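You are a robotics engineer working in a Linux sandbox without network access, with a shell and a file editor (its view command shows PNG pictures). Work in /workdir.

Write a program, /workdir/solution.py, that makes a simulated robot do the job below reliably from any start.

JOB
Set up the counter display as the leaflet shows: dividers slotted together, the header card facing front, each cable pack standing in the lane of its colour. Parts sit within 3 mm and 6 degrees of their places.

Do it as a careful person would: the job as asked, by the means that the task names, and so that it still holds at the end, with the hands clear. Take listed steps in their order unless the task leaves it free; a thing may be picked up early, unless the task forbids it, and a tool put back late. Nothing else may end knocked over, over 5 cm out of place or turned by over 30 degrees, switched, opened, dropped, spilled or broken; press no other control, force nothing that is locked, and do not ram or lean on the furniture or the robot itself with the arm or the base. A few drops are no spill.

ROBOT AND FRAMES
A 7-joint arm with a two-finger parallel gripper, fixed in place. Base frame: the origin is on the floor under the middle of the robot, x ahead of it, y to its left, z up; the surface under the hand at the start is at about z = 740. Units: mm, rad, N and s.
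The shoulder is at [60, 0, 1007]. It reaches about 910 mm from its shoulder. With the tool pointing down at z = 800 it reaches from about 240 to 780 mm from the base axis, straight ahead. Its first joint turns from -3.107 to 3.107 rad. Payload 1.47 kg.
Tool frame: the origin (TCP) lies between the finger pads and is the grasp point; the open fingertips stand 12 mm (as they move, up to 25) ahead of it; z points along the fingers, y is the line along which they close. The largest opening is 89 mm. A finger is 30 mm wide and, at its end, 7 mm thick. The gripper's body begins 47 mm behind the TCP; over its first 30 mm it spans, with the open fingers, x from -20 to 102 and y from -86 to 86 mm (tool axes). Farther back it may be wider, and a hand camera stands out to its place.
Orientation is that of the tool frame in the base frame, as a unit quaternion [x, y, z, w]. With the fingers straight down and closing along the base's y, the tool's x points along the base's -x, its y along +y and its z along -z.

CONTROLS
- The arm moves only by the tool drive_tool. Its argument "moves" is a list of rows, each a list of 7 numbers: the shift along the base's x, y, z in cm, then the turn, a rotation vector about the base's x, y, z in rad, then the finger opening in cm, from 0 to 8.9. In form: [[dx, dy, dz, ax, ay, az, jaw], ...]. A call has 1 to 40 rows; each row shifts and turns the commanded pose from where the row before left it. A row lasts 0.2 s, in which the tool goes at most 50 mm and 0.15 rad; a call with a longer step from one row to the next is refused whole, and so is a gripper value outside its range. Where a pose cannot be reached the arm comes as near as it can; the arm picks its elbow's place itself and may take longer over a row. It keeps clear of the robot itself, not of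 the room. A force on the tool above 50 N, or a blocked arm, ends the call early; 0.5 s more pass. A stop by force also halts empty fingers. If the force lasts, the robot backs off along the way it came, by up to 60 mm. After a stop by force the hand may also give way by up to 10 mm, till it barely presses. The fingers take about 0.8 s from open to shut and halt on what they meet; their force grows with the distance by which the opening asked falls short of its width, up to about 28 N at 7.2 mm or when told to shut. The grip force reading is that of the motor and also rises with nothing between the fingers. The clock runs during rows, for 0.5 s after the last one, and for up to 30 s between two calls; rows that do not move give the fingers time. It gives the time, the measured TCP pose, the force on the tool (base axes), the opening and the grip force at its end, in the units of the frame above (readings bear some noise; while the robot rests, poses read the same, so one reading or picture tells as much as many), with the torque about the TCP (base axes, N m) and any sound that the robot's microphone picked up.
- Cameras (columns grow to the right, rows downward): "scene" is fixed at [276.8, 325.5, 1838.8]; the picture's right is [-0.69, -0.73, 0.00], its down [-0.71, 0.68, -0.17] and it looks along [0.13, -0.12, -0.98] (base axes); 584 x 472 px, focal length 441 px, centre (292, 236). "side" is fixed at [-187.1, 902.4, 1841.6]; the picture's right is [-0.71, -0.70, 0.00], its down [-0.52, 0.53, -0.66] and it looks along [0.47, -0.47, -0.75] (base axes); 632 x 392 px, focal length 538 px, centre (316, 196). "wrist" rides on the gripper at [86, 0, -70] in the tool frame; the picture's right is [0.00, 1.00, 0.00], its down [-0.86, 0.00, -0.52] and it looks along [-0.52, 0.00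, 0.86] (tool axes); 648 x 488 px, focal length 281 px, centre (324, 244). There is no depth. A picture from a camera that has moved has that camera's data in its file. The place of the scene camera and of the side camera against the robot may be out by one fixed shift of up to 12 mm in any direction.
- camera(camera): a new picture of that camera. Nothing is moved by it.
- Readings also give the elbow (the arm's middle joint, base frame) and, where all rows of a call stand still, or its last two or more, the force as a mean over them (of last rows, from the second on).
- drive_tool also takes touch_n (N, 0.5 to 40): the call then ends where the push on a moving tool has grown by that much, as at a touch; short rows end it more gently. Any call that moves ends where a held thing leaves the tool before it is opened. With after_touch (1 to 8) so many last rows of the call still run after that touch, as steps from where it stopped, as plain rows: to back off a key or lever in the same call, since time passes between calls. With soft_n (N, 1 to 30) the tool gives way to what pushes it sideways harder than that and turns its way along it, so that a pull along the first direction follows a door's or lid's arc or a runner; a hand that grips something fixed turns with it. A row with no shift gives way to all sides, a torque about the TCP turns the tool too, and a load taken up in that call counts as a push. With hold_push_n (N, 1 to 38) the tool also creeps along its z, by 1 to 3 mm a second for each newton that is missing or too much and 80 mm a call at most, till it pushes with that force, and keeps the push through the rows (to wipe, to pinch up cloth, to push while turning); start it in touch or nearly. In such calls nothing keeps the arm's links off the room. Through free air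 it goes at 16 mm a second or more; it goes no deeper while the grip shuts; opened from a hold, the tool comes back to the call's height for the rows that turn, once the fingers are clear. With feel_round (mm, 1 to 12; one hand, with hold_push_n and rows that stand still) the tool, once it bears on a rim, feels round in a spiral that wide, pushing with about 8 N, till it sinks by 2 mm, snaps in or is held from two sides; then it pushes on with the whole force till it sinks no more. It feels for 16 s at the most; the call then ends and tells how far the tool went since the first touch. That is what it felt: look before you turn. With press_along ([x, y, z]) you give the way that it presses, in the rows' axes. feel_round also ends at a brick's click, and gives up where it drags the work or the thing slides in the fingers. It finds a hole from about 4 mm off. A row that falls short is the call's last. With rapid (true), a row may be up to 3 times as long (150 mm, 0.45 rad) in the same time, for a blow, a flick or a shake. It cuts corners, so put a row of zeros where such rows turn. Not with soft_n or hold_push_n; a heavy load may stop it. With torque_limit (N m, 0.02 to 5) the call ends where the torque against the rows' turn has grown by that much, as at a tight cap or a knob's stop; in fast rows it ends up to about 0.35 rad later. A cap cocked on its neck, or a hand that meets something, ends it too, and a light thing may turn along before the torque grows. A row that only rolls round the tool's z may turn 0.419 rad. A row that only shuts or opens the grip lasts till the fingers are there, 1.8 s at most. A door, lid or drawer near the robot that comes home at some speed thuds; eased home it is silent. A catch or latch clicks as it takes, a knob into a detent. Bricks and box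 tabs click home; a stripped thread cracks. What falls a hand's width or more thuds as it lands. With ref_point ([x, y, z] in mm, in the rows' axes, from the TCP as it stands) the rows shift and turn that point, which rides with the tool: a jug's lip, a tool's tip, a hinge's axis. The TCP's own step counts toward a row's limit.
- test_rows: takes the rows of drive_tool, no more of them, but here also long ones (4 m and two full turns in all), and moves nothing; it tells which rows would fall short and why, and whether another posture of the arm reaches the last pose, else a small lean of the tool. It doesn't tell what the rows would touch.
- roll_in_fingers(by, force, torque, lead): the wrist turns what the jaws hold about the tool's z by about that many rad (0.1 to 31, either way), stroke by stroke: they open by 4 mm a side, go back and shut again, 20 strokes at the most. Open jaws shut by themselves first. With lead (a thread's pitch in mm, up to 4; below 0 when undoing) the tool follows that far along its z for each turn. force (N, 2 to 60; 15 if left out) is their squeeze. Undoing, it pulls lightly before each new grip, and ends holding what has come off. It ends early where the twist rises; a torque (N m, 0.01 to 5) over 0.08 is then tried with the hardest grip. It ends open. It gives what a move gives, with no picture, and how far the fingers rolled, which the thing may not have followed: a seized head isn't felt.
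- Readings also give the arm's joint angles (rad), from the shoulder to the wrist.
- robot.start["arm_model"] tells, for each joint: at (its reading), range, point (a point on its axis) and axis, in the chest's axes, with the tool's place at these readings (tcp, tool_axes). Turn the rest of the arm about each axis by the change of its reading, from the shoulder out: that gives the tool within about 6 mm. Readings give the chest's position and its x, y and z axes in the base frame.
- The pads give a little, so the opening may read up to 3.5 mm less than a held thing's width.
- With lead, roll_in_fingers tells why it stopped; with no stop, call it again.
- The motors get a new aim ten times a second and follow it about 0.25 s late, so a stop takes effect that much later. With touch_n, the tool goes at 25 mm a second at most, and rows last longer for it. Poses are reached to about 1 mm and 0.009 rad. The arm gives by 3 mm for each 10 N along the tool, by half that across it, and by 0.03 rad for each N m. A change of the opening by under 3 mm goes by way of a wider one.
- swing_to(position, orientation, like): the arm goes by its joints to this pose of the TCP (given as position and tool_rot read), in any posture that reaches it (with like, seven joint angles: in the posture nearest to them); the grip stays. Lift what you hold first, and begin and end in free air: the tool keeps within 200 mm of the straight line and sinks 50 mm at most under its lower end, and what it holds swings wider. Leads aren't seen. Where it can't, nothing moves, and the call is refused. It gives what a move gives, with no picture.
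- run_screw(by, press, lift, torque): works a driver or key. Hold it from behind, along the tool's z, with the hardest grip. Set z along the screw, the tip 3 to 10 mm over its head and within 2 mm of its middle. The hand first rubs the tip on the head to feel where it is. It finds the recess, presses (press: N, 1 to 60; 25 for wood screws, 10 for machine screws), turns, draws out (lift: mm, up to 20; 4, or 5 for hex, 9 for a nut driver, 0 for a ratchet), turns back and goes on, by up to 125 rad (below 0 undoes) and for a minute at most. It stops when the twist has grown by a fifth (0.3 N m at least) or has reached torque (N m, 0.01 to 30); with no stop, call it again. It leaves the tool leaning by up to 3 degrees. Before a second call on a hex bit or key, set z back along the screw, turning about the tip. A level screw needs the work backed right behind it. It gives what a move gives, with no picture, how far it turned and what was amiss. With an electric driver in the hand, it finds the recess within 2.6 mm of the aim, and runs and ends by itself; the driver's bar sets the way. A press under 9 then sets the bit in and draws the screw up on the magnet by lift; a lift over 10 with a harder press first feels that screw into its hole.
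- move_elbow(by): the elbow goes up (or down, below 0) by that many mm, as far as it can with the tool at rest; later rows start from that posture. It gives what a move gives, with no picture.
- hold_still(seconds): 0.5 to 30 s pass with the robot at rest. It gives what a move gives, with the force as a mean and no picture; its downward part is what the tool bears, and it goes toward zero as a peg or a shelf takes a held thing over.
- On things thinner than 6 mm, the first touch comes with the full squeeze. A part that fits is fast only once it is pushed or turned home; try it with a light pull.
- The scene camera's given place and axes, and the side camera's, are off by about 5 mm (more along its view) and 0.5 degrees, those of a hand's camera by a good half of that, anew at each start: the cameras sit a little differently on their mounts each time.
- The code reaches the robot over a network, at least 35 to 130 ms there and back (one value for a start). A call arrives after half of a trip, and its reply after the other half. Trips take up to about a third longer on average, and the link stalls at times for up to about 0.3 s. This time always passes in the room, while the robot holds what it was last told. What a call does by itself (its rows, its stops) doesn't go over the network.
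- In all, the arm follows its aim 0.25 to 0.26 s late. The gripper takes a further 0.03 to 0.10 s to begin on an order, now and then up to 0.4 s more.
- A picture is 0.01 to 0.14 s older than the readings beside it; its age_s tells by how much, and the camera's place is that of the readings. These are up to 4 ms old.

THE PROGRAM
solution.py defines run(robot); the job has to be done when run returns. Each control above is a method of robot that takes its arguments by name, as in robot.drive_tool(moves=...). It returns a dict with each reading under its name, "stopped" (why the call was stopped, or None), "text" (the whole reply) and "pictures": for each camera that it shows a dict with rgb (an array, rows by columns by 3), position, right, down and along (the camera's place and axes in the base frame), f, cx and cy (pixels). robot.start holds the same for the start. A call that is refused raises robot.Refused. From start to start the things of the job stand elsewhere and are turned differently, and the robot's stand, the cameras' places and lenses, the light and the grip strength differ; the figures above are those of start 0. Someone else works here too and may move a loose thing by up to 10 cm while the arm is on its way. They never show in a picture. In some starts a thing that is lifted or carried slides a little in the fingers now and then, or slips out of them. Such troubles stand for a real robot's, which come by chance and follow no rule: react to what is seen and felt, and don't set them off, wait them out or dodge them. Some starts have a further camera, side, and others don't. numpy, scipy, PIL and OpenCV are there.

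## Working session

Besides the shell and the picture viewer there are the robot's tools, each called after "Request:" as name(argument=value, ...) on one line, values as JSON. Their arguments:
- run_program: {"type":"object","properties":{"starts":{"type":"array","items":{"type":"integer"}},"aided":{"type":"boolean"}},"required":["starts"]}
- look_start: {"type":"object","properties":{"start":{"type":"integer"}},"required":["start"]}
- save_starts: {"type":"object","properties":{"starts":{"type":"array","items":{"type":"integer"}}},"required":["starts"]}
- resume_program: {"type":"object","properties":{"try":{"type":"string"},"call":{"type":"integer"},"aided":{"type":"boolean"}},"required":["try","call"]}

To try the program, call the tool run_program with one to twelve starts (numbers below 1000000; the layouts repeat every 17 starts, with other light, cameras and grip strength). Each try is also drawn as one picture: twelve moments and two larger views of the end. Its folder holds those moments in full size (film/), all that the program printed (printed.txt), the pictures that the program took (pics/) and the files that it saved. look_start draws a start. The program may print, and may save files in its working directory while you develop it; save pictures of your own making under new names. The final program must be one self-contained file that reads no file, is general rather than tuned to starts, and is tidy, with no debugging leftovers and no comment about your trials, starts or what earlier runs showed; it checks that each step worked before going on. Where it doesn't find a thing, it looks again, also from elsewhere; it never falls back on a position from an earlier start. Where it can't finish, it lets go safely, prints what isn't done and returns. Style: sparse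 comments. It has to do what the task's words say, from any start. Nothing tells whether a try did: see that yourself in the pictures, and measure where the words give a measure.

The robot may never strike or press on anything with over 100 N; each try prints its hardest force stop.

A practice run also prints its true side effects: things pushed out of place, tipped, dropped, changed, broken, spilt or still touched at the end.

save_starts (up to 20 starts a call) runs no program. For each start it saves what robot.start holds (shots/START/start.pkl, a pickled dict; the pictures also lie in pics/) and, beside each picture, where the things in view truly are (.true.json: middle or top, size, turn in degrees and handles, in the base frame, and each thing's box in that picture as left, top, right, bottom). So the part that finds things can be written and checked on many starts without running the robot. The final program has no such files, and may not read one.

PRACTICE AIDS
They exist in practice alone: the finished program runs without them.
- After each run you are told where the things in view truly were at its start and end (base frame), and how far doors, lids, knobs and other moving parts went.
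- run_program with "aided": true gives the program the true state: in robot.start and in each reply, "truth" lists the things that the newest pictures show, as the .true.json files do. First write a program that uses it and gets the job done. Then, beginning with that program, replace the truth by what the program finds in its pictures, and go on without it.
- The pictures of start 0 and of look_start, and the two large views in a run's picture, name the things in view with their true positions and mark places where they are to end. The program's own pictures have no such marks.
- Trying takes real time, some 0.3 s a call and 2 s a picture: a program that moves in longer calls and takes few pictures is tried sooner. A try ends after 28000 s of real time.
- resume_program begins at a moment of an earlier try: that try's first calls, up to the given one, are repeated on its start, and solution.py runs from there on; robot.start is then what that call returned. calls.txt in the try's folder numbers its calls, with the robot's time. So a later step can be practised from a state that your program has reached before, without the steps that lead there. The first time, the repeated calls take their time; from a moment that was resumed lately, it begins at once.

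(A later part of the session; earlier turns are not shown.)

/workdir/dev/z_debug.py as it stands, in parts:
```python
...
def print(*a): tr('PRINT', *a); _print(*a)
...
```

```bash
cd /workdir && cat > /tmp/e032.txt <<'EOF'
258 221 469 -47 219 466 219 466 259 422 178 510 254 499 141 517 171 546 181 473 214 502 255 460 223 429 296 415 264 385
259 308 521 -152 306 524 306 524 253 496 359 552 329 482 396 548 375 586 342 519 322 558 269 530 291 489 236 462 216 501
260 341 487 58 345 486 345 485 313 434 377 536 304 511 315 398 278 421 310 471 348 448 344 523 380 498 375 574 411 549
261 316 504 -28 315 500 368 473 315 500 262 528 336 543 225 522 246 562 278 494 298 532 331 467 352 505 385 439 405 477
262 453 158 -65 449 156 449 157 423 211 475 102 491 177 431 247 391 228 456 193 416 174 442 120 482 139 507 84 467 64
263 412 134 169 413 138 471 127 412 139 354 150 403 91 497 99 506 143 445 155 439 112 387 165 379 122 329 177 319 134
264 505 92 -46 502 89 461 133 502 90 543 46 536 123 455 170 424 139 497 126 466 95 539 82 507 52 579 39 548 9
265 311 369 -145 308 373 357 406 309 372 259 338 335 334 395 405 369 441 321 408 346 370 296 338 270 373 247 303 222 340
266 544 288 -118 540 290 541 290 513 236 570 343 584 268 565 381 603 360 536 328 572 306 506 275 546 252 517 199 478 221
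267 220 534 -143 218 538 218 537 266 574 170 502 246 499 303 575 276 610 227 573 255 539 208 502 179 537 159 465 133 502
268 432 200 69 437 199 414 143 436 199 458 254 392 217 383 122 424 107 447 163 405 179 427 234 468 218 450 290 490 275
269 487 251 -87 483 251 486 192 483 252 479 311 531 254 456 340 500 343 460 280 503 282 462 220 506 222 467 160 510 163
EOF
cat dev/endscore.py; python dev/endscore.py < /tmp/e032.txt; cp -r dev dev_032; cp solution.py dev_032/solution_032.py
```

```text
"""stdin lines: start | stand x y yaw | long | 3 shorts | card | 8 packs (r r y y b b o o), each x y yaw"""
import sys, numpy as np
for line in sys.stdin:
    v = line.split()
    if not v: continue
    a = np.array(v[1:], float).reshape(-1, 3); st = a[0]
    def rel(x, y, yaw):
        c, s = np.cos(np.radians(yaw)), np.sin(np.radians(yaw)); p = (a[1:, :2] - (x, y)) @ np.array([[c, -s], [s, c]])
        g = np.array([(0, -4)] + [(round(q[0] / 60) * 60, -4) for q in p[1:4]] + [(0, 44.5)] + [(-90 + 60 * (k // 2), 18 if q[1] > -4 else -26) for k, q in enumerate(p[5:])])
        return p - g, g
    # the stand's rounded pose, refined within its rounding by the dividers and card
    c = [(st + (dx, dy, dw)) for dx in np.linspace(-.5, .5, 5) for dy in np.linspace(-.5, .5, 5) for dw in np.linspace(-.5, .5, 11)]
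    w = np.array([np.exp(-(rel(*q)[0][:5] ** 2).sum() / 2 / .5 ** 2 - (rel(*q)[0][5:] ** 2).sum() / 2 / 1.5 ** 2) for q in c]); q = (np.array(c) * w[:, None]).sum(0) / w.sum()
    e, g = rel(*q); d = np.linalg.norm(e, axis=1); raw = np.linalg.norm(rel(*st)[0], axis=1)
    yaw = (a[1:, 2] - q[2] + 45) % 90 - 45; card = (a[5, 2] - st[2] + 180) % 360 - 180
    print(v[0], 'plates %.1f' % d[:5].max(), 'packs', d[5:].round(1), 'raw max %.1f' % raw.max(), 'yaw %.1f' % abs(yaw).max(), 'card', card, 'distinct', len({tuple(x) for x in g[1:]}) == 12)
  File "/workdir/dev/endscore.py", line 6, in <module>
    a = np.array(v[1:], float).reshape(-1, 3); st = a[0]
ValueError: cannot reshape array of size 29 into shape (3)
```

```bash
cd /workdir && python - <<'EOF' > /tmp/e032b.txt
for l in open('/tmp/e032.txt'):
    v=l.split()
    yaw=v[3]
    out=v[:4]
    for i in range(4,len(v),2):
        out+= [v[i],v[i+1],yaw]
    print(' '.join(out))
EOF
python dev/endscore.py < /tmp/e032b.txt; ls; ls runs | tail -14; ls runs/032_start258
```

```text
258 plates 0.5 packs [0.1 2.5 1.  1.  1.  0.2 0.1 0.3] raw max 2.1 yaw 0.1 card 0.0 distinct True
259 plates 0.6 packs [0.9 0.1 0.8 0.3 0.6 2.  1.1 0.3] raw max 2.3 yaw 0.1 card 0.0 distinct True
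260 plates 0.8 packs [0.8 0.3 0.6 0.5 1.9 1.  1.2 0.8] raw max 2.6 yaw 0.2 card 0.0 distinct True
261 plates 1.1 packs [0.5 1.1 0.6 1.6 0.2 1.  0.9 1. ] raw max 2.0 yaw 0.4 card 0.0 distinct True
262 plates 1.8 packs [0.7 0.6 0.1 0.2 0.2 0.5 0.5 1.7] raw max 2.3 yaw 0.3 card 0.0 distinct True
263 plates 0.8 packs [0.6 1.  1.4 1.6 0.8 0.5 0.6 1. ] raw max 1.9 yaw 0.1 card 0.0 distinct True
264 plates 0.9 packs [0.6 0.4 0.3 1.2 1.1 0.6 1.1 0.2] raw max 1.7 yaw 0.3 card 0.0 distinct True
265 plates 1.6 packs [0.8 1.1 0.7 1.6 0.7 1.2 0.2 0.8] raw max 2.1 yaw 0.2 card 0.0 distinct True
266 plates 1.1 packs [1.8 1.  1.3 2.4 1.8 1.2 1.6 1.2] raw max 2.2 yaw 0.0 card 0.0 distinct True
267 plates 0.9 packs [0.9 0.9 1.5 0.9 1.  1.5 1.  0.9] raw max 1.5 yaw 0.1 card 0.0 distinct True
268 plates 1.1 packs [1.  0.2 1.3 0.3 0.8 0.8 1.6 0.7] raw max 2.6 yaw 0.4 card 0.0 distinct True
269 plates 0.8 packs [0.3 0.8 0.9 0.4 0.5 0.7 1.1 0.4] raw max 1.3 yaw 0.2 card 0.0 distinct True
build.sh
dev
dev_013
dev_015
dev_019
dev_023
dev_026
dev_028
dev_032
mont.py
pics
runs
shots
solution.py
start0
031_start256
031_start257
032_start258
032_start259
032_start260
032_start261
032_start262
032_start263
032_start264
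032_start265
032_start266
032_start267
032_start268
032_start269
calls.txt
film
film.png
pics
printed.txt
solution.py
```

```bash
cd /workdir && cmp solution.py runs/032_start258/solution.py && echo same; wc solution.py; grep -n "#" solution.py | head -40; grep -n "open(\|pickle\|truth\|np.load\|imwrite\|print(" solution.py
```

```text
same
 1804 10485 84282 solution.py
29:# Geometry: poses are 4 x 4 matrices, in mm.
141:# The things: x runs along each, -y is its front, the origin is the middle of its foot.
292:# Sight: colour masks find a thing, then its model's outline is fitted to the picture.
767:# Motion: the empty hand swings by the joints at a safe height; parts are carried low, in short hops.
984:# Planning: which part to take, how to hold it and which way round to set it down.
1351:# The job.
1387:    # Looking
1455:                    # A groove looks much like the rack's edge; the divider shows which is which.
1526:    # Handling
1562:        # The pads square the part up and centre it; in their plane it stays as it was.
1619:                # A held divider lies in the tool's middle plane, so any offset seen is the camera's.
1635:        # It counts as down when it is lower than anything that it can catch on; it may have slid in the fingers.
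1788:                print(f"Trying again: {why}.")
1800:        print(f"Stopped: {why}.")
1804:    print(f"Not done: {'; '.join(undone)}." if undone else "The display is set up.")
```

Request:
run_program(starts=[270,271,272,273,274,275,276,277,278,279,280,281])

```text
start 270: the program ran to its end; ended at 842 s after 500 calls; force stops 0; side effects: none; picture: runs/033_start270/film.png
truly, at the start (base frame, mm): display stand middle [275.0, 475.0, 769.0], turned -75.0 degrees; long divider middle [127.0, 735.0, 770.0], turned -45.0 degrees; short divider middle [50.0, 742.0, 770.0], turned -45.0 degrees; short divider middle [134.0, 658.0, 770.0], turned -45.0 degrees; short divider middle [163.0, 771.0, 770.0], turned -45.0 degrees; header card middle [586.0, 374.0, 831.0], turned -45.0 degrees; red cable pack middle [467.0, 267.0, 791.0], turned -36.0 degrees; red cable pack middle [430.0, 159.0, 791.0], turned -36.0 degrees; yellow cable pack middle [371.0, 299.0, 791.0], turned -39.0 degrees; yellow cable pack middle [554.0, 242.0, 791.0], turned -102.0 degrees; blue cable pack middle [533.0, 85.0, 791.0], turned -62.0 degrees; blue cable pack middle [400.0, 354.0, 791.0], turned -44.0 degrees; orange cable pack middle [507.0, 358.0, 791.0], turned 140.0 degrees; orange cable pack middle [359.0, 190.0, 791.0], turned -49.0 degrees
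truly, at the end (base frame, mm): display stand middle [275.0, 474.0, 769.0], turned -75.0 degrees; long divider middle [271.0, 473.0, 770.0], turned -75.0 degrees; short divider middle [270.0, 473.0, 770.0], turned -165.0 degrees; short divider middle [287.0, 415.0, 770.0], turned -165.0 degrees; short divider middle [255.0, 531.0, 770.0], turned -165.0 degrees; header card middle [317.0, 485.0, 831.0], turned -75.0 degrees; red cable pack middle [226.0, 555.0, 795.0], turned -75.0 degrees; red cable pack middle [269.0, 566.0, 795.0], turned -74.0 degrees; yellow cable pack middle [242.0, 496.0, 795.0], turned 105.0 degrees; yellow cable pack middle [284.0, 508.0, 795.0], turned -75.0 degrees; blue cable pack middle [300.0, 450.0, 795.0], turned -75.0 degrees; blue cable pack middle [258.0, 439.0, 795.0], turned 105.0 degrees; orange cable pack middle [273.0, 380.0, 795.0], turned -75.0 degrees; orange cable pack middle [316.0, 391.0, 795.0], turned -75.0 degrees; leaflet middle [432.0, 793.0, 873.0], turned -52.0 degrees
The display is set up.

start 271: the program ran to its end; ended at 862 s after 485 calls; force stops 0; side effects: none; picture: runs/033_start271/film.png
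truly, at the start (base frame, mm): display stand middle [321.0, 513.0, 769.0], turned -56.0 degrees; long divider middle [127.0, 735.0, 770.0], turned -45.0 degrees; short divider middle [50.0, 742.0, 770.0], turned -45.0 degrees; short divider middle [134.0, 658.0, 770.0], turned -45.0 degrees; short divider middle [163.0, 771.0, 770.0], turned -45.0 degrees; header card middle [586.0, 374.0, 831.0], turned -45.0 degrees; red cable pack middle [541.0, 316.0, 791.0], turned -43.0 degrees; red cable pack middle [406.0, 254.0, 791.0], turned 162.0 degrees; yellow cable pack middle [279.0, 288.0, 791.0], turned -58.0 degrees; yellow cable pack middle [573.0, 176.0, 791.0], turned -49.0 degrees; blue cable pack middle [520.0, 108.0, 791.0], turned -34.0 degrees; blue cable pack middle [425.0, 359.0, 791.0], turned -158.0 degrees; orange cable pack middle [608.0, 264.0, 791.0], turned 89.0 degrees; orange cable pack middle [334.0, 212.0, 791.0], turned -51.0 degrees
truly, at the end (base frame, mm): display stand middle [324.0, 515.0, 769.0], turned -56.0 degrees; long divider middle [321.0, 513.0, 770.0], turned -56.0 degrees; short divider middle [321.0, 513.0, 770.0], turned -146.0 degrees; short divider middle [355.0, 463.0, 770.0], turned -146.0 degrees; short divider middle [287.0, 562.0, 770.0], turned -146.0 degrees; header card middle [360.0, 539.0, 831.0], turned -56.0 degrees; red cable pack middle [251.0, 575.0, 795.0], turned 124.0 degrees; red cable pack middle [287.0, 600.0, 795.0], turned 123.0 degrees; yellow cable pack middle [286.0, 526.0, 795.0], turned -56.0 degrees; yellow cable pack middle [322.0, 550.0, 795.0], turned -56.0 degrees; blue cable pack middle [320.0, 476.0, 795.0], turned -56.0 degrees; blue cable pack middle [356.0, 500.0, 795.0], turned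 124.0 degrees; orange cable pack middle [390.0, 451.0, 795.0], turned 124.0 degrees; orange cable pack middle [353.0, 426.0, 795.0], turned 125.0 degrees; leaflet middle [378.0, 735.0, 873.0], turned -46.0 degrees
The display is set up.

start 272: the program ran to its end; ended at 1037 s after 615 calls; force stops 0; side effects: none; picture: runs/033_start272/film.png
truly, at the start (base frame, mm): display stand middle [491.0, 270.0, 769.0], turned -85.0 degrees; long divider middle [510.0, 580.0, 770.0], turned -90.0 degrees; short divider middle [460.0, 640.0, 770.0], turned -90.0 degrees; short divider middle [460.0, 520.0, 770.0], turned -90.0 degrees; short divider middle [560.0, 580.0, 770.0], turned -90.0 degrees; header card middle [579.0, 0.0, 831.0], turned -90.0 degrees; red cable pack middle [317.0, 21.0, 791.0], turned -164.0 degrees; red cable pack middle [353.0, -83.0, 791.0], turned -96.0 degrees; yellow cable pack middle [404.0, 91.0, 791.0], turned -85.0 degrees; yellow cable pack middle [511.0, -161.0, 791.0], turned -63.0 degrees; blue cable pack middle [429.0, -54.0, 791.0], turned -71.0 degrees; blue cable pack middle [330.0, 174.0, 791.0], turned -80.0 degrees; orange cable pack middle [511.0, 29.0, 791.0], turned -105.0 degrees; orange cable pack middle [283.0, 93.0, 791.0], turned -98.0 degrees
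truly, at the end (base frame, mm): display stand middle [495.0, 269.0, 769.0], turned -84.0 degrees; long divider middle [491.0, 269.0, 770.0], turned -84.0 degrees; short divider middle [491.0, 269.0, 770.0], turned -174.0 degrees; short divider middle [497.0, 210.0, 770.0], turned -174.0 degrees; short divider middle [484.0, 328.0, 770.0], turned -174.0 degrees; header card middle [538.0, 274.0, 831.0], turned -84.0 degrees; red cable pack middle [458.0, 357.0, 795.0], turned 96.0 degrees; red cable pack middle [501.0, 361.0, 795.0], turned 96.0 degrees; yellow cable pack middle [508.0, 302.0, 795.0], turned -84.0 degrees; yellow cable pack middle [466.0, 296.0, 795.0], turned 97.0 degrees; blue cable pack middle [518.0, 241.0, 795.0], turned -84.0 degrees; blue cable pack middle [472.0, 236.0, 795.0], turned 95.0 degrees; orange cable pack middle [523.0, 181.0, 795.0], turned -84.0 degrees; orange cable pack middle [478.0, 177.0, 795.0], turned 95.0 degrees
Trying again: the part slipped out.
The display is set up.

start 273: the program ran to its end; ended at 914 s after 557 calls; force stops 0; side effects: none; picture: runs/033_start273/film.png
truly, at the start (base frame, mm): display stand middle [416.0, 181.0, 769.0], turned -112.0 degrees; long divider middle [510.0, 480.0, 770.0], turned -90.0 degrees; short divider middle [460.0, 540.0, 770.0], turned -90.0 degrees; short divider middle [460.0, 420.0, 770.0], turned -90.0 degrees; short divider middle [560.0, 480.0, 770.0], turned -90.0 degrees; header card middle [579.0, -100.0, 831.0], turned -90.0 degrees; red cable pack middle [499.0, -78.0, 791.0], turned -85.0 degrees; red cable pack middle [345.0, -191.0, 791.0], turned -87.0 degrees; yellow cable pack middle [384.0, -15.0, 791.0], turned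 -63.0 degrees; yellow cable pack middle [397.0, -254.0, 791.0], turned -93.0 degrees; blue cable pack middle [290.0, -105.0, 791.0], turned -98.0 degrees; blue cable pack middle [481.0, -2.0, 791.0], turned -75.0 degrees; orange cable pack middle [505.0, -146.0, 791.0], turned -130.0 degrees; orange cable pack middle [292.0, -34.0, 791.0], turned -95.0 degrees
truly, at the end (base frame, mm): display stand middle [420.0, 181.0, 769.0], turned -112.0 degrees; long divider middle [416.0, 182.0, 770.0], turned -112.0 degrees; short divider middle [394.0, 127.0, 770.0], turned 158.0 degrees; short divider middle [416.0, 182.0, 770.0], turned 158.0 degrees; short divider middle [439.0, 238.0, 770.0], turned 158.0 degrees; header card middle [459.0, 165.0, 831.0], turned -112.0 degrees; red cable pack middle [429.0, 274.0, 795.0], turned -112.0 degrees; red cable pack middle [471.0, 257.0, 795.0], turned -111.0 degrees; yellow cable pack middle [405.0, 219.0, 795.0], turned -114.0 degrees; yellow cable pack middle [448.0, 203.0, 795.0], turned -112.0 degrees; blue cable pack middle [384.0, 162.0, 795.0], turned 67.0 degrees; blue cable pack middle [427.0, 145.0, 795.0], turned -115.0 degrees; orange cable pack middle [402.0, 90.0, 795.0], turned -112.0 degrees; orange cable pack middle [362.0, 109.0, 795.0], turned 68.0 degrees
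The display is set up.

start 274: the program ran to its end; ended at 1012 s after 620 calls; force stops 0; side effects: none; picture: runs/033_start274/film.png
truly, at the start (base frame, mm): display stand middle [444.0, 258.0, 769.0], turned -97.0 degrees; long divider middle [510.0, 530.0, 770.0], turned -90.0 degrees; short divider middle [460.0, 590.0, 770.0], turned -90.0 degrees; short divider middle [460.0, 470.0, 770.0], turned -90.0 degrees; short divider middle [560.0, 530.0, 770.0], turned -90.0 degrees; header card middle [579.0, -50.0, 831.0], turned -90.0 degrees; red cable pack middle [447.0, -12.0, 791.0], turned -97.0 degrees; red cable pack middle [364.0, -17.0, 791.0], turned -44.0 degrees; yellow cable pack middle [406.0, 59.0, 791.0], turned -79.0 degrees; yellow cable pack middle [467.0, -122.0, 791.0], turned -75.0 degrees; blue cable pack middle [307.0, -187.0, 791.0], turned -51.0 degrees; blue cable pack middle [483.0, 88.0, 791.0], turned -86.0 degrees; orange cable pack middle [505.0, -30.0, 791.0], turned -89.0 degrees; orange cable pack middle [294.0, -32.0, 791.0], turned -72.0 degrees
truly, at the end (base frame, mm): display stand middle [447.0, 260.0, 769.0], turned -97.0 degrees; long divider middle [444.0, 260.0, 770.0], turned -97.0 degrees; short divider middle [436.0, 201.0, 770.0], turned 172.0 degrees; short divider middle [443.0, 260.0, 770.0], turned 173.0 degrees; short divider middle [451.0, 320.0, 770.0], turned 173.0 degrees; header card middle [491.0, 254.0, 831.0], turned -97.0 degrees; red cable pack middle [431.0, 353.0, 795.0], turned 83.0 degrees; red cable pack middle [476.0, 348.0, 795.0], turned 83.0 degrees; yellow cable pack middle [426.0, 292.0, 795.0], turned 82.0 degrees; yellow cable pack middle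 [468.0, 287.0, 795.0], turned -98.0 degrees; blue cable pack middle [460.0, 227.0, 795.0], turned -97.0 degrees; blue cable pack middle [418.0, 233.0, 795.0], turned 83.0 degrees; orange cable pack middle [453.0, 168.0, 795.0], turned 83.0 degrees; orange cable pack middle [408.0, 174.0, 795.0], turned 83.0 degrees
Trying again: the part slipped out.
Trying again: the part slipped out.
The display is set up.

start 275: the program ran to its end; ended at 861 s after 503 calls; force stops 0; side effects: none; picture: runs/033_start275/film.png
truly, at the start (base frame, mm): display stand middle [220.0, 467.0, 769.0], turned -47.0 degrees; long divider middle [57.0, 735.0, 770.0], turned -45.0 degrees; short divider middle [-21.0, 742.0, 770.0], turned -45.0 degrees; short divider middle [64.0, 658.0, 770.0], turned -45.0 degrees; short divider middle [92.0, 771.0, 770.0], turned -45.0 degrees; header card middle [515.0, 374.0, 831.0], turned -45.0 degrees; red cable pack middle [389.0, 274.0, 791.0], turned -42.0 degrees; red cable pack middle [317.0, 184.0, 791.0], turned -54.0 degrees; yellow cable pack middle [224.0, 290.0, 791.0], turned -50.0 degrees; yellow cable pack middle [458.0, 121.0, 791.0], turned -47.0 degrees; blue cable pack middle [399.0, 67.0, 791.0], turned -27.0 degrees; blue cable pack middle [396.0, 401.0, 791.0], turned -56.0 degrees; orange cable pack middle [467.0, 255.0, 791.0], turned -58.0 degrees; orange cable pack middle [343.0, 235.0, 791.0], turned -56.0 degrees
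truly, at the end (base frame, mm): display stand middle [221.0, 468.0, 769.0], turned -47.0 degrees; long divider middle [219.0, 466.0, 770.0], turned -47.0 degrees; short divider middle [219.0, 466.0, 770.0], turned -137.0 degrees; short divider middle [260.0, 422.0, 770.0], turned -137.0 degrees; short divider middle [177.0, 509.0, 770.0], turned -137.0 degrees; header card middle [254.0, 498.0, 831.0], turned -47.0 degrees; red cable pack middle [140.0, 516.0, 795.0], turned 133.0 degrees; red cable pack middle [173.0, 546.0, 795.0], turned 133.0 degrees; yellow cable pack middle [182.0, 474.0, 795.0], turned -47.0 degrees; yellow cable pack middle [215.0, 502.0, 795.0], turned -46.0 degrees; blue cable pack middle [255.0, 458.0, 795.0], turned -47.0 degrees; blue cable pack middle [222.0, 428.0, 795.0], turned 134.0 degrees; orange cable pack middle [296.0, 413.0, 795.0], turned 133.0 degrees; orange cable pack middle [264.0, 384.0, 795.0], turned 133.0 degrees
The display is set up.

start 276: the program ran to its end; ended at 1390 s after 777 calls; force stops 0; side effects: none; picture: runs/033_start276/film.png
truly, at the start (base frame, mm): display stand middle [308.0, 522.0, 769.0], turned -151.0 degrees; long divider middle [127.0, 735.0, 770.0], turned -45.0 degrees; short divider middle [50.0, 742.0, 770.0], turned -45.0 degrees; short divider middle [134.0, 658.0, 770.0], turned -45.0 degrees; short divider middle [163.0, 771.0, 770.0], turned -45.0 degrees; header card middle [586.0, 374.0, 831.0], turned -45.0 degrees; red cable pack middle [425.0, 342.0, 791.0], turned 52.0 degrees; red cable pack middle [431.0, 168.0, 791.0], turned -47.0 degrees; yellow cable pack middle [369.0, 294.0, 791.0], turned -4.0 degrees; yellow cable pack middle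 [581.0, 162.0, 791.0], turned -12.0 degrees; blue cable pack middle [489.0, 80.0, 791.0], turned 103.0 degrees; blue cable pack middle [454.0, 432.0, 791.0], turned 170.0 degrees; orange cable pack middle [550.0, 287.0, 791.0], turned -57.0 degrees; orange cable pack middle [301.0, 231.0, 791.0], turned -41.0 degrees
truly, at the end (base frame, mm): display stand middle [308.0, 520.0, 769.0], turned -151.0 degrees; long divider middle [306.0, 524.0, 770.0], turned -151.0 degrees; short divider middle [306.0, 524.0, 770.0], turned -61.0 degrees; short divider middle [253.0, 495.0, 770.0], turned -61.0 degrees; short divider middle [359.0, 553.0, 770.0], turned -61.0 degrees; header card middle [328.0, 482.0, 831.0], turned -151.0 degrees; red cable pack middle [397.0, 549.0, 795.0], turned 29.0 degrees; red cable pack middle [373.0, 586.0, 795.0], turned 28.0 degrees; yellow cable pack middle [321.0, 558.0, 795.0], turned -153.0 degrees; yellow cable pack middle [342.0, 518.0, 795.0], turned -152.0 degrees; blue cable pack middle [268.0, 530.0, 795.0], turned -150.0 degrees; blue cable pack middle [290.0, 490.0, 795.0], turned 29.0 degrees; orange cable pack middle [237.0, 462.0, 795.0], turned 29.0 degrees; orange cable pack middle [215.0, 500.0, 795.0], turned 28.0 degrees; leaflet middle [490.0, 823.0, 873.0], turned -54.0 degrees
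Trying again: the red cable pack is not where it was.
Trying again: the hand met something near the yellow cable pack.
Trying again: the part slipped out.
The display is set up.

start 277: the program ran to its end; ended at 814 s after 495 calls; force stops 0; side effects: none; picture: runs/033_start277/film.png
truly, at the start (base frame, mm): display stand middle [343.0, 486.0, 769.0], turned 58.0 degrees; long divider middle [127.0, 735.0, 770.0], turned -45.0 degrees; short divider middle [49.0, 742.0, 770.0], turned -45.0 degrees; short divider middle [134.0, 658.0, 770.0], turned -45.0 degrees; short divider middle [163.0, 771.0, 770.0], turned -45.0 degrees; header card middle [586.0, 374.0, 831.0], turned -45.0 degrees; red cable pack middle [471.0, 298.0, 791.0], turned -25.0 degrees; red cable pack middle [389.0, 196.0, 791.0], turned -29.0 degrees; yellow cable pack middle [370.0, 310.0, 791.0], turned -71.0 degrees; yellow cable pack middle [611.0, 204.0, 791.0], turned -61.0 degrees; blue cable pack middle [548.0, 142.0, 791.0], turned 153.0 degrees; blue cable pack middle [431.0, 401.0, 791.0], turned -66.0 degrees; orange cable pack middle [561.0, 286.0, 791.0], turned -19.0 degrees; orange cable pack middle [262.0, 281.0, 791.0], turned -46.0 degrees
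truly, at the end (base frame, mm): display stand middle [342.0, 488.0, 769.0], turned 58.0 degrees; long divider middle [346.0, 486.0, 770.0], turned -122.0 degrees; short divider middle [346.0, 486.0, 770.0], turned 148.0 degrees; short divider middle [314.0, 434.0, 770.0], turned 148.0 degrees; short divider middle [377.0, 537.0, 770.0], turned 148.0 degrees; header card middle [305.0, 512.0, 831.0], turned 58.0 degrees; red cable pack middle [318.0, 397.0, 795.0], turned 58.0 degrees; red cable pack middle [280.0, 421.0, 795.0], turned 59.0 degrees; yellow cable pack middle [312.0, 471.0, 795.0], turned 58.0 degrees; yellow cable pack middle [348.0, 449.0, 795.0], turned -122.0 degrees; blue cable pack middle [343.0, 522.0, 795.0], turned -121.0 degrees; blue cable pack middle [380.0, 500.0, 795.0], turned 58.0 degrees; orange cable pack middle [375.0, 573.0, 795.0], turned 58.0 degrees; orange cable pack middle [412.0, 552.0, 795.0], turned 58.0 degrees
The display is set up.

start 278: the program ran to its end; ended at 940 s after 546 calls; force stops 0; side effects: none; picture: runs/033_start278/film.png
truly, at the start (base frame, mm): display stand middle [314.0, 501.0, 769.0], turned -27.0 degrees; long divider middle [163.0, 771.0, 770.0], turned -45.0 degrees; short divider middle [85.0, 778.0, 770.0], turned -45.0 degrees; short divider middle [170.0, 693.0, 770.0], turned -45.0 degrees; short divider middle [198.0, 806.0, 770.0], turned -45.0 degrees; header card middle [622.0, 409.0, 831.0], turned -45.0 degrees; red cable pack middle [431.0, 346.0, 791.0], turned -55.0 degrees; red cable pack middle [510.0, 278.0, 791.0], turned -29.0 degrees; yellow cable pack middle [293.0, 339.0, 791.0], turned -39.0 degrees; yellow cable pack middle [583.0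, 239.0, 791.0], turned -38.0 degrees; blue cable pack middle [575.0, 148.0, 791.0], turned -133.0 degrees; blue cable pack middle [525.0, 415.0, 791.0], turned -72.0 degrees; orange cable pack middle [595.0, 308.0, 791.0], turned -40.0 degrees; orange cable pack middle [422.0, 251.0, 791.0], turned -26.0 degrees
truly, at the end (base frame, mm): display stand middle [312.0, 501.0, 769.0], turned -27.0 degrees; long divider middle [311.0, 498.0, 770.0], turned -27.0 degrees; short divider middle [311.0, 498.0, 770.0], turned -116.0 degrees; short divider middle [364.0, 470.0, 770.0], turned -117.0 degrees; short divider middle [257.0, 525.0, 770.0], turned -117.0 degrees; header card middle [333.0, 540.0, 831.0], turned -27.0 degrees; red cable pack middle [220.0, 518.0, 795.0], turned 154.0 degrees; red cable pack middle [241.0, 559.0, 795.0], turned -26.0 degrees; yellow cable pack middle [273.0, 492.0, 795.0], turned 153.0 degrees; yellow cable pack middle [293.0, 532.0, 795.0], turned -27.0 degrees; blue cable pack middle [348.0, 503.0, 795.0], turned -27.0 degrees; blue cable pack middle [327.0, 464.0, 795.0], turned -27.0 degrees; orange cable pack middle [380.0, 437.0, 795.0], turned -27.0 degrees; orange cable pack middle [402.0, 476.0, 795.0], turned -26.0 degrees
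The display is set up.

start 279: the program ran to its end; ended at 2283 s after 1304 calls; force stops 0; side effects: none; picture: runs/033_start279/film.png
truly, at the start (base frame, mm): display stand middle [452.0, 158.0, 769.0], turned -65.0 degrees; long divider middle [510.0, 430.0, 770.0], turned -90.0 degrees; short divider middle [460.0, 490.0, 770.0], turned -90.0 degrees; short divider middle [460.0, 370.0, 770.0], turned -90.0 degrees; short divider middle [560.0, 430.0, 770.0], turned -90.0 degrees; header card middle [579.0, -150.0, 831.0], turned -90.0 degrees; red cable pack middle [520.0, -164.0, 791.0], turned -105.0 degrees; red cable pack middle [318.0, -162.0, 791.0], turned -97.0 degrees; yellow cable pack middle [379.0, -75.0, 791.0], turned -11.0 degrees; yellow cable pack middle [530.0, -304.0, 791.0], turned -76.0 degrees; blue cable pack middle [304.0, -289.0, 791.0], turned 36.0 degrees; blue cable pack middle [516.0, -67.0, 791.0], turned -80.0 degrees; orange cable pack middle [430.0, -197.0, 791.0], turned -39.0 degrees; orange cable pack middle [289.0, -80.0, 791.0], turned -85.0 degrees
truly, at the end (base frame, mm): display stand middle [454.0, 157.0, 769.0], turned -65.0 degrees; long divider middle [451.0, 155.0, 770.0], turned 115.0 degrees; short divider middle [451.0, 155.0, 770.0], turned -155.0 degrees; short divider middle [425.0, 209.0, 770.0], turned -155.0 degrees; short divider middle [476.0, 101.0, 770.0], turned 26.0 degrees; header card middle [493.0, 176.0, 831.0], turned -65.0 degrees; red cable pack middle [432.0, 245.0, 795.0], turned 115.0 degrees; red cable pack middle [392.0, 227.0, 795.0], turned 115.0 degrees; yellow cable pack middle [458.0, 191.0, 795.0], turned 115.0 degrees; yellow cable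 pack middle [417.0, 172.0, 795.0], turned -64.0 degrees; blue cable pack middle [442.0, 118.0, 795.0], turned 114.0 degrees; blue cable pack middle [483.0, 136.0, 795.0], turned -64.0 degrees; orange cable pack middle [509.0, 82.0, 795.0], turned -65.0 degrees; orange cable pack middle [470.0, 63.0, 795.0], turned 116.0 degrees
Trying again: the part slipped out.
Trying again: the part slipped out.
Trying again: the short divider does not go in.
Trying again: the part slipped out.
Trying again: the part slipped out.
Trying again: the part slipped out.
Trying again: the part slipped out.
The display is set up.

start 280: the program ran to its end; ended at 1200 s after 709 calls; force stops 0; side effects: none; picture: runs/033_start280/film.png
truly, at the start (base frame, mm): display stand middle [412.0, 135.0, 769.0], turned 168.0 degrees; long divider middle [510.0, 430.0, 770.0], turned -90.0 degrees; short divider middle [460.0, 490.0, 770.0], turned -90.0 degrees; short divider middle [460.0, 370.0, 770.0], turned -90.0 degrees; short divider middle [560.0, 430.0, 770.0], turned -90.0 degrees; header card middle [579.0, -150.0, 831.0], turned -90.0 degrees; red cable pack middle [394.0, -106.0, 791.0], turned -63.0 degrees; red cable pack middle [334.0, -184.0, 791.0], turned -118.0 degrees; yellow cable pack middle [325.0, 14.0, 791.0], turned -71.0 degrees; yellow cable pack middle [452.0, -226.0, 791.0], turned -58.0 degrees; blue cable pack middle [396.0, -311.0, 791.0], turned 76.0 degrees; blue cable pack middle [432.0, -30.0, 791.0], turned -128.0 degrees; orange cable pack middle [506.0, -104.0, 791.0], turned -85.0 degrees; orange cable pack middle [298.0, -52.0, 791.0], turned 171.0 degrees; leaflet middle [766.0, 279.0, 873.0], turned -92.0 degrees
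truly, at the end (base frame, mm): display stand middle [411.0, 133.0, 769.0], turned 168.0 degrees; long divider middle [412.0, 137.0, 770.0], turned 168.0 degrees; short divider middle [353.0, 150.0, 770.0], turned -102.0 degrees; short divider middle [411.0, 137.0, 770.0], turned -102.0 degrees; short divider middle [470.0, 124.0, 770.0], turned -102.0 degrees; header card middle [402.0, 91.0, 831.0], turned 168.0 degrees; red cable pack middle [496.0, 98.0, 795.0], turned 168.0 degrees; red cable pack middle [503.0, 141.0, 795.0], turned -13.0 degrees; yellow cable pack middle [444.0, 153.0, 795.0], turned -13.0 degrees; yellow cable pack middle [437.0, 111.0, 795.0], turned 168.0 degrees; blue cable pack middle [387.0, 163.0, 795.0], turned -8.0 degrees; blue cable pack middle [377.0, 122.0, 795.0], turned 167.0 degrees; orange cable pack middle [328.0, 177.0, 795.0], turned -11.0 degrees; orange cable pack middle [319.0, 134.0, 795.0], turned -13.0 degrees; leaflet middle [766.0, 279.0, 873.0], turned -92.0 degrees
Trying again: the part slipped out.
Trying again: the part slipped out.
Trying again: the part slipped out.
The display is set up.

start 281: the program ran to its end; ended at 922 s after 547 calls; force stops 0; side effects: none; picture: runs/033_start281/film.png
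truly, at the start (base frame, mm): display stand middle [503.0, 93.0, 769.0], turned -46.0 degrees; long divider middle [510.0, 380.0, 770.0], turned -90.0 degrees; short divider middle [460.0, 440.0, 770.0], turned -90.0 degrees; short divider middle [460.0, 320.0, 770.0], turned -90.0 degrees; short divider middle [560.0, 380.0, 770.0], turned -90.0 degrees; header card middle [579.0, -200.0, 831.0], turned -90.0 degrees; red cable pack middle [485.0, -165.0, 791.0], turned 7.0 degrees; red cable pack middle [380.0, -159.0, 791.0], turned -80.0 degrees; yellow cable pack middle [418.0, -79.0, 791.0], turned -57.0 degrees; yellow cable pack middle [526.0, -345.0, 791.0], turned -77.0 degrees; blue cable pack middle [283.0, -230.0, 791.0], turned 100.0 degrees; blue cable pack middle [519.0, -79.0, 791.0], turned 125.0 degrees; orange cable pack middle [515.0, -262.0, 791.0], turned -91.0 degrees; orange cable pack middle [304.0, -107.0, 791.0], turned -70.0 degrees
truly, at the end (base frame, mm): display stand middle [504.0, 95.0, 769.0], turned -47.0 degrees; long divider middle [501.0, 92.0, 770.0], turned 133.0 degrees; short divider middle [460.0, 136.0, 770.0], turned -137.0 degrees; short divider middle [500.0, 92.0, 770.0], turned -137.0 degrees; short divider middle [542.0, 49.0, 770.0], turned -136.0 degrees; header card middle [536.0, 125.0, 831.0], turned -47.0 degrees; red cable pack middle [454.0, 172.0, 795.0], turned 133.0 degrees; red cable pack middle [423.0, 142.0, 795.0], turned -47.0 degrees; yellow cable pack middle [464.0, 99.0, 795.0], turned -46.0 degrees; yellow cable pack middle [497.0, 128.0, 795.0], turned -47.0 degrees; blue cable pack middle [538.0, 85.0, 795.0], turned 133.0 degrees; blue cable pack middle [506.0, 55.0, 795.0], turned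 133.0 degrees; orange cable pack middle [578.0, 41.0, 795.0], turned -47.0 degrees; orange cable pack middle [546.0, 11.0, 795.0], turned 133.0 degrees; leaflet middle [810.0, 217.0, 873.0], turned -71.0 degrees
Trying again: the part slipped out.
The display is set up.
```

```bash
cd /workdir && cat > /tmp/e033.txt <<'EOF'
270 275 474 -75 271 473 -75 270 473 -165 287 415 -165 255 531 -165 317 485 -75 226 555 -75 269 566 -74 242 496 105 284 508 -75 300 450 -75 258 439 105 273 380 -75 316 391 -75
271 324 515 -56 321 513 -56 321 513 -146 355 463 -146 287 562 -146 360 539 -56 251 575 124 287 600 123 286 526 -56 322 550 -56 320 476 -56 356 500 124 390 451 124 353 426 125
272 495 269 -84 491 269 -84 491 269 -174 497 210 -174 484 328 -174 538 274 -84 458 357 96 501 361 96 508 302 -84 466 296 97 518 241 -84 472 236 95 523 181 -84 478 177 95
273 420 181 -112 416 182 -112 394 127 158 416 182 158 439 238 158 459 165 -112 429 274 -112 471 257 -111 405 219 -114 448 203 -112 384 162 67 427 145 -115 402 90 -112 362 109 68
274 447 260 -97 444 260 -97 436 201 172 443 260 173 451 320 173 491 254 -97 431 353 83 476 348 83 426 292 82 468 287 -98 460 227 -97 418 233 83 453 168 83 408 174 83
275 221 468 -47 219 466 -47 219 466 -137 260 422 -137 177 509 -137 254 498 -47 140 516 133 173 546 133 182 474 -47 215 502 -46 255 458 -47 222 428 134 296 413 133 264 384 133
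276 308 520 -151 306 524 -151 306 524 -61 253 495 -61 359 553 -61 328 482 -151 397 549 29 373 586 28 321 558 -153 342 518 -152 268 530 -150 290 490 29 237 462 29 215 500 28
277 342 488 58 346 486 -122 346 486 148 314 434 148 377 537 148 305 512 58 318 397 58 280 421 59 312 471 58 348 449 -122 343 522 -121 380 500 58 375 573 58 412 552 58
278 312 501 -27 311 498 -27 311 498 -116 364 470 -117 257 525 -117 333 540 -27 220 518 154 241 559 -26 273 492 153 293 532 -27 348 503 -27 327 464 -27 380 437 -27 402 476 -26
279 454 157 -65 451 155 115 451 155 -155 425 209 -155 476 101 26 493 176 -65 432 245 115 392 227 115 458 191 115 417 172 -64 442 118 114 483 136 -64 509 82 -65 470 63 116
280 411 133 168 412 137 168 353 150 -102 411 137 -102 470 124 -102 402 91 168 496 98 168 503 141 -13 444 153 -13 437 111 168 387 163 -8 377 122 167 328 177 -11 319 134 -13
281 504 95 -47 501 92 133 460 136 -137 500 92 -137 542 49 -136 536 125 -47 454 172 133 423 142 -47 464 99 -46 497 128 -47 538 85 133 506 55 133 578 41 -47 546 11 133
EOF
python dev/endscore.py < /tmp/e033.txt; cp /tmp/e033.txt dev/e033.txt; cp /tmp/e032.txt dev/e032.txt
```

```text
270 plates 0.8 packs [1.  0.7 0.3 0.4 0.3 1.  0.3 0.9] raw max 1.1 yaw 0.9 card 0.0 distinct True
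271 plates 1.2 packs [1.  1.4 1.  0.2 0.8 0.3 0.5 0.3] raw max 1.6 yaw 1.3 card 0.0 distinct True
272 plates 0.9 packs [1.4 1.7 1.5 0.6 2.3 0.7 1.1 0.6] raw max 2.6 yaw 1.3 card 0.0 distinct True
273 plates 2.0 packs [0.3 1.1 1.9 1.1 0.9 2.4 0.9 1.7] raw max 2.4 yaw 2.9 card 0.0 distinct True
274 plates 0.8 packs [1.9 1.3 1.1 0.9 1.5 0.4 0.8 2.1] raw max 2.2 yaw 0.8 card 0.0 distinct True
275 plates 0.7 packs [0.9 0.2 1.7 1.  0.7 1.1 1.9 0.8] raw max 1.9 yaw 0.9 card 0.0 distinct True
276 plates 1.2 packs [2.1 1.2 0.6 1.2 1.4 0.3 0.6 1.2] raw max 2.1 yaw 1.7 card 0.0 distinct True
277 plates 0.9 packs [1.2 0.3 1.2 0.7 1.  0.4 1.1 1.2] raw max 1.9 yaw 0.8 card 0.0 distinct True
278 plates 0.7 packs [1.3 0.8 0.9 1.5 0.8 0.4 0.6 1.3] raw max 1.6 yaw 1.2 card 0.0 distinct True
279 plates 1.3 packs [0.8 0.1 0.7 1.  1.4 1.3 1.  1.6] raw max 2.1 yaw 1.3 card 0.0 distinct True
280 plates 1.3 packs [1.4 1.6 1.6 1.6 2.  0.7 0.5 0.5] raw max 1.9 yaw 4.0 card 0.0 distinct True
281 plates 0.8 packs [1.4 0.6 0.2 1.3 0.7 0.7 0.7 0.5] raw max 2.1 yaw 0.8 card 0.0 distinct True
```

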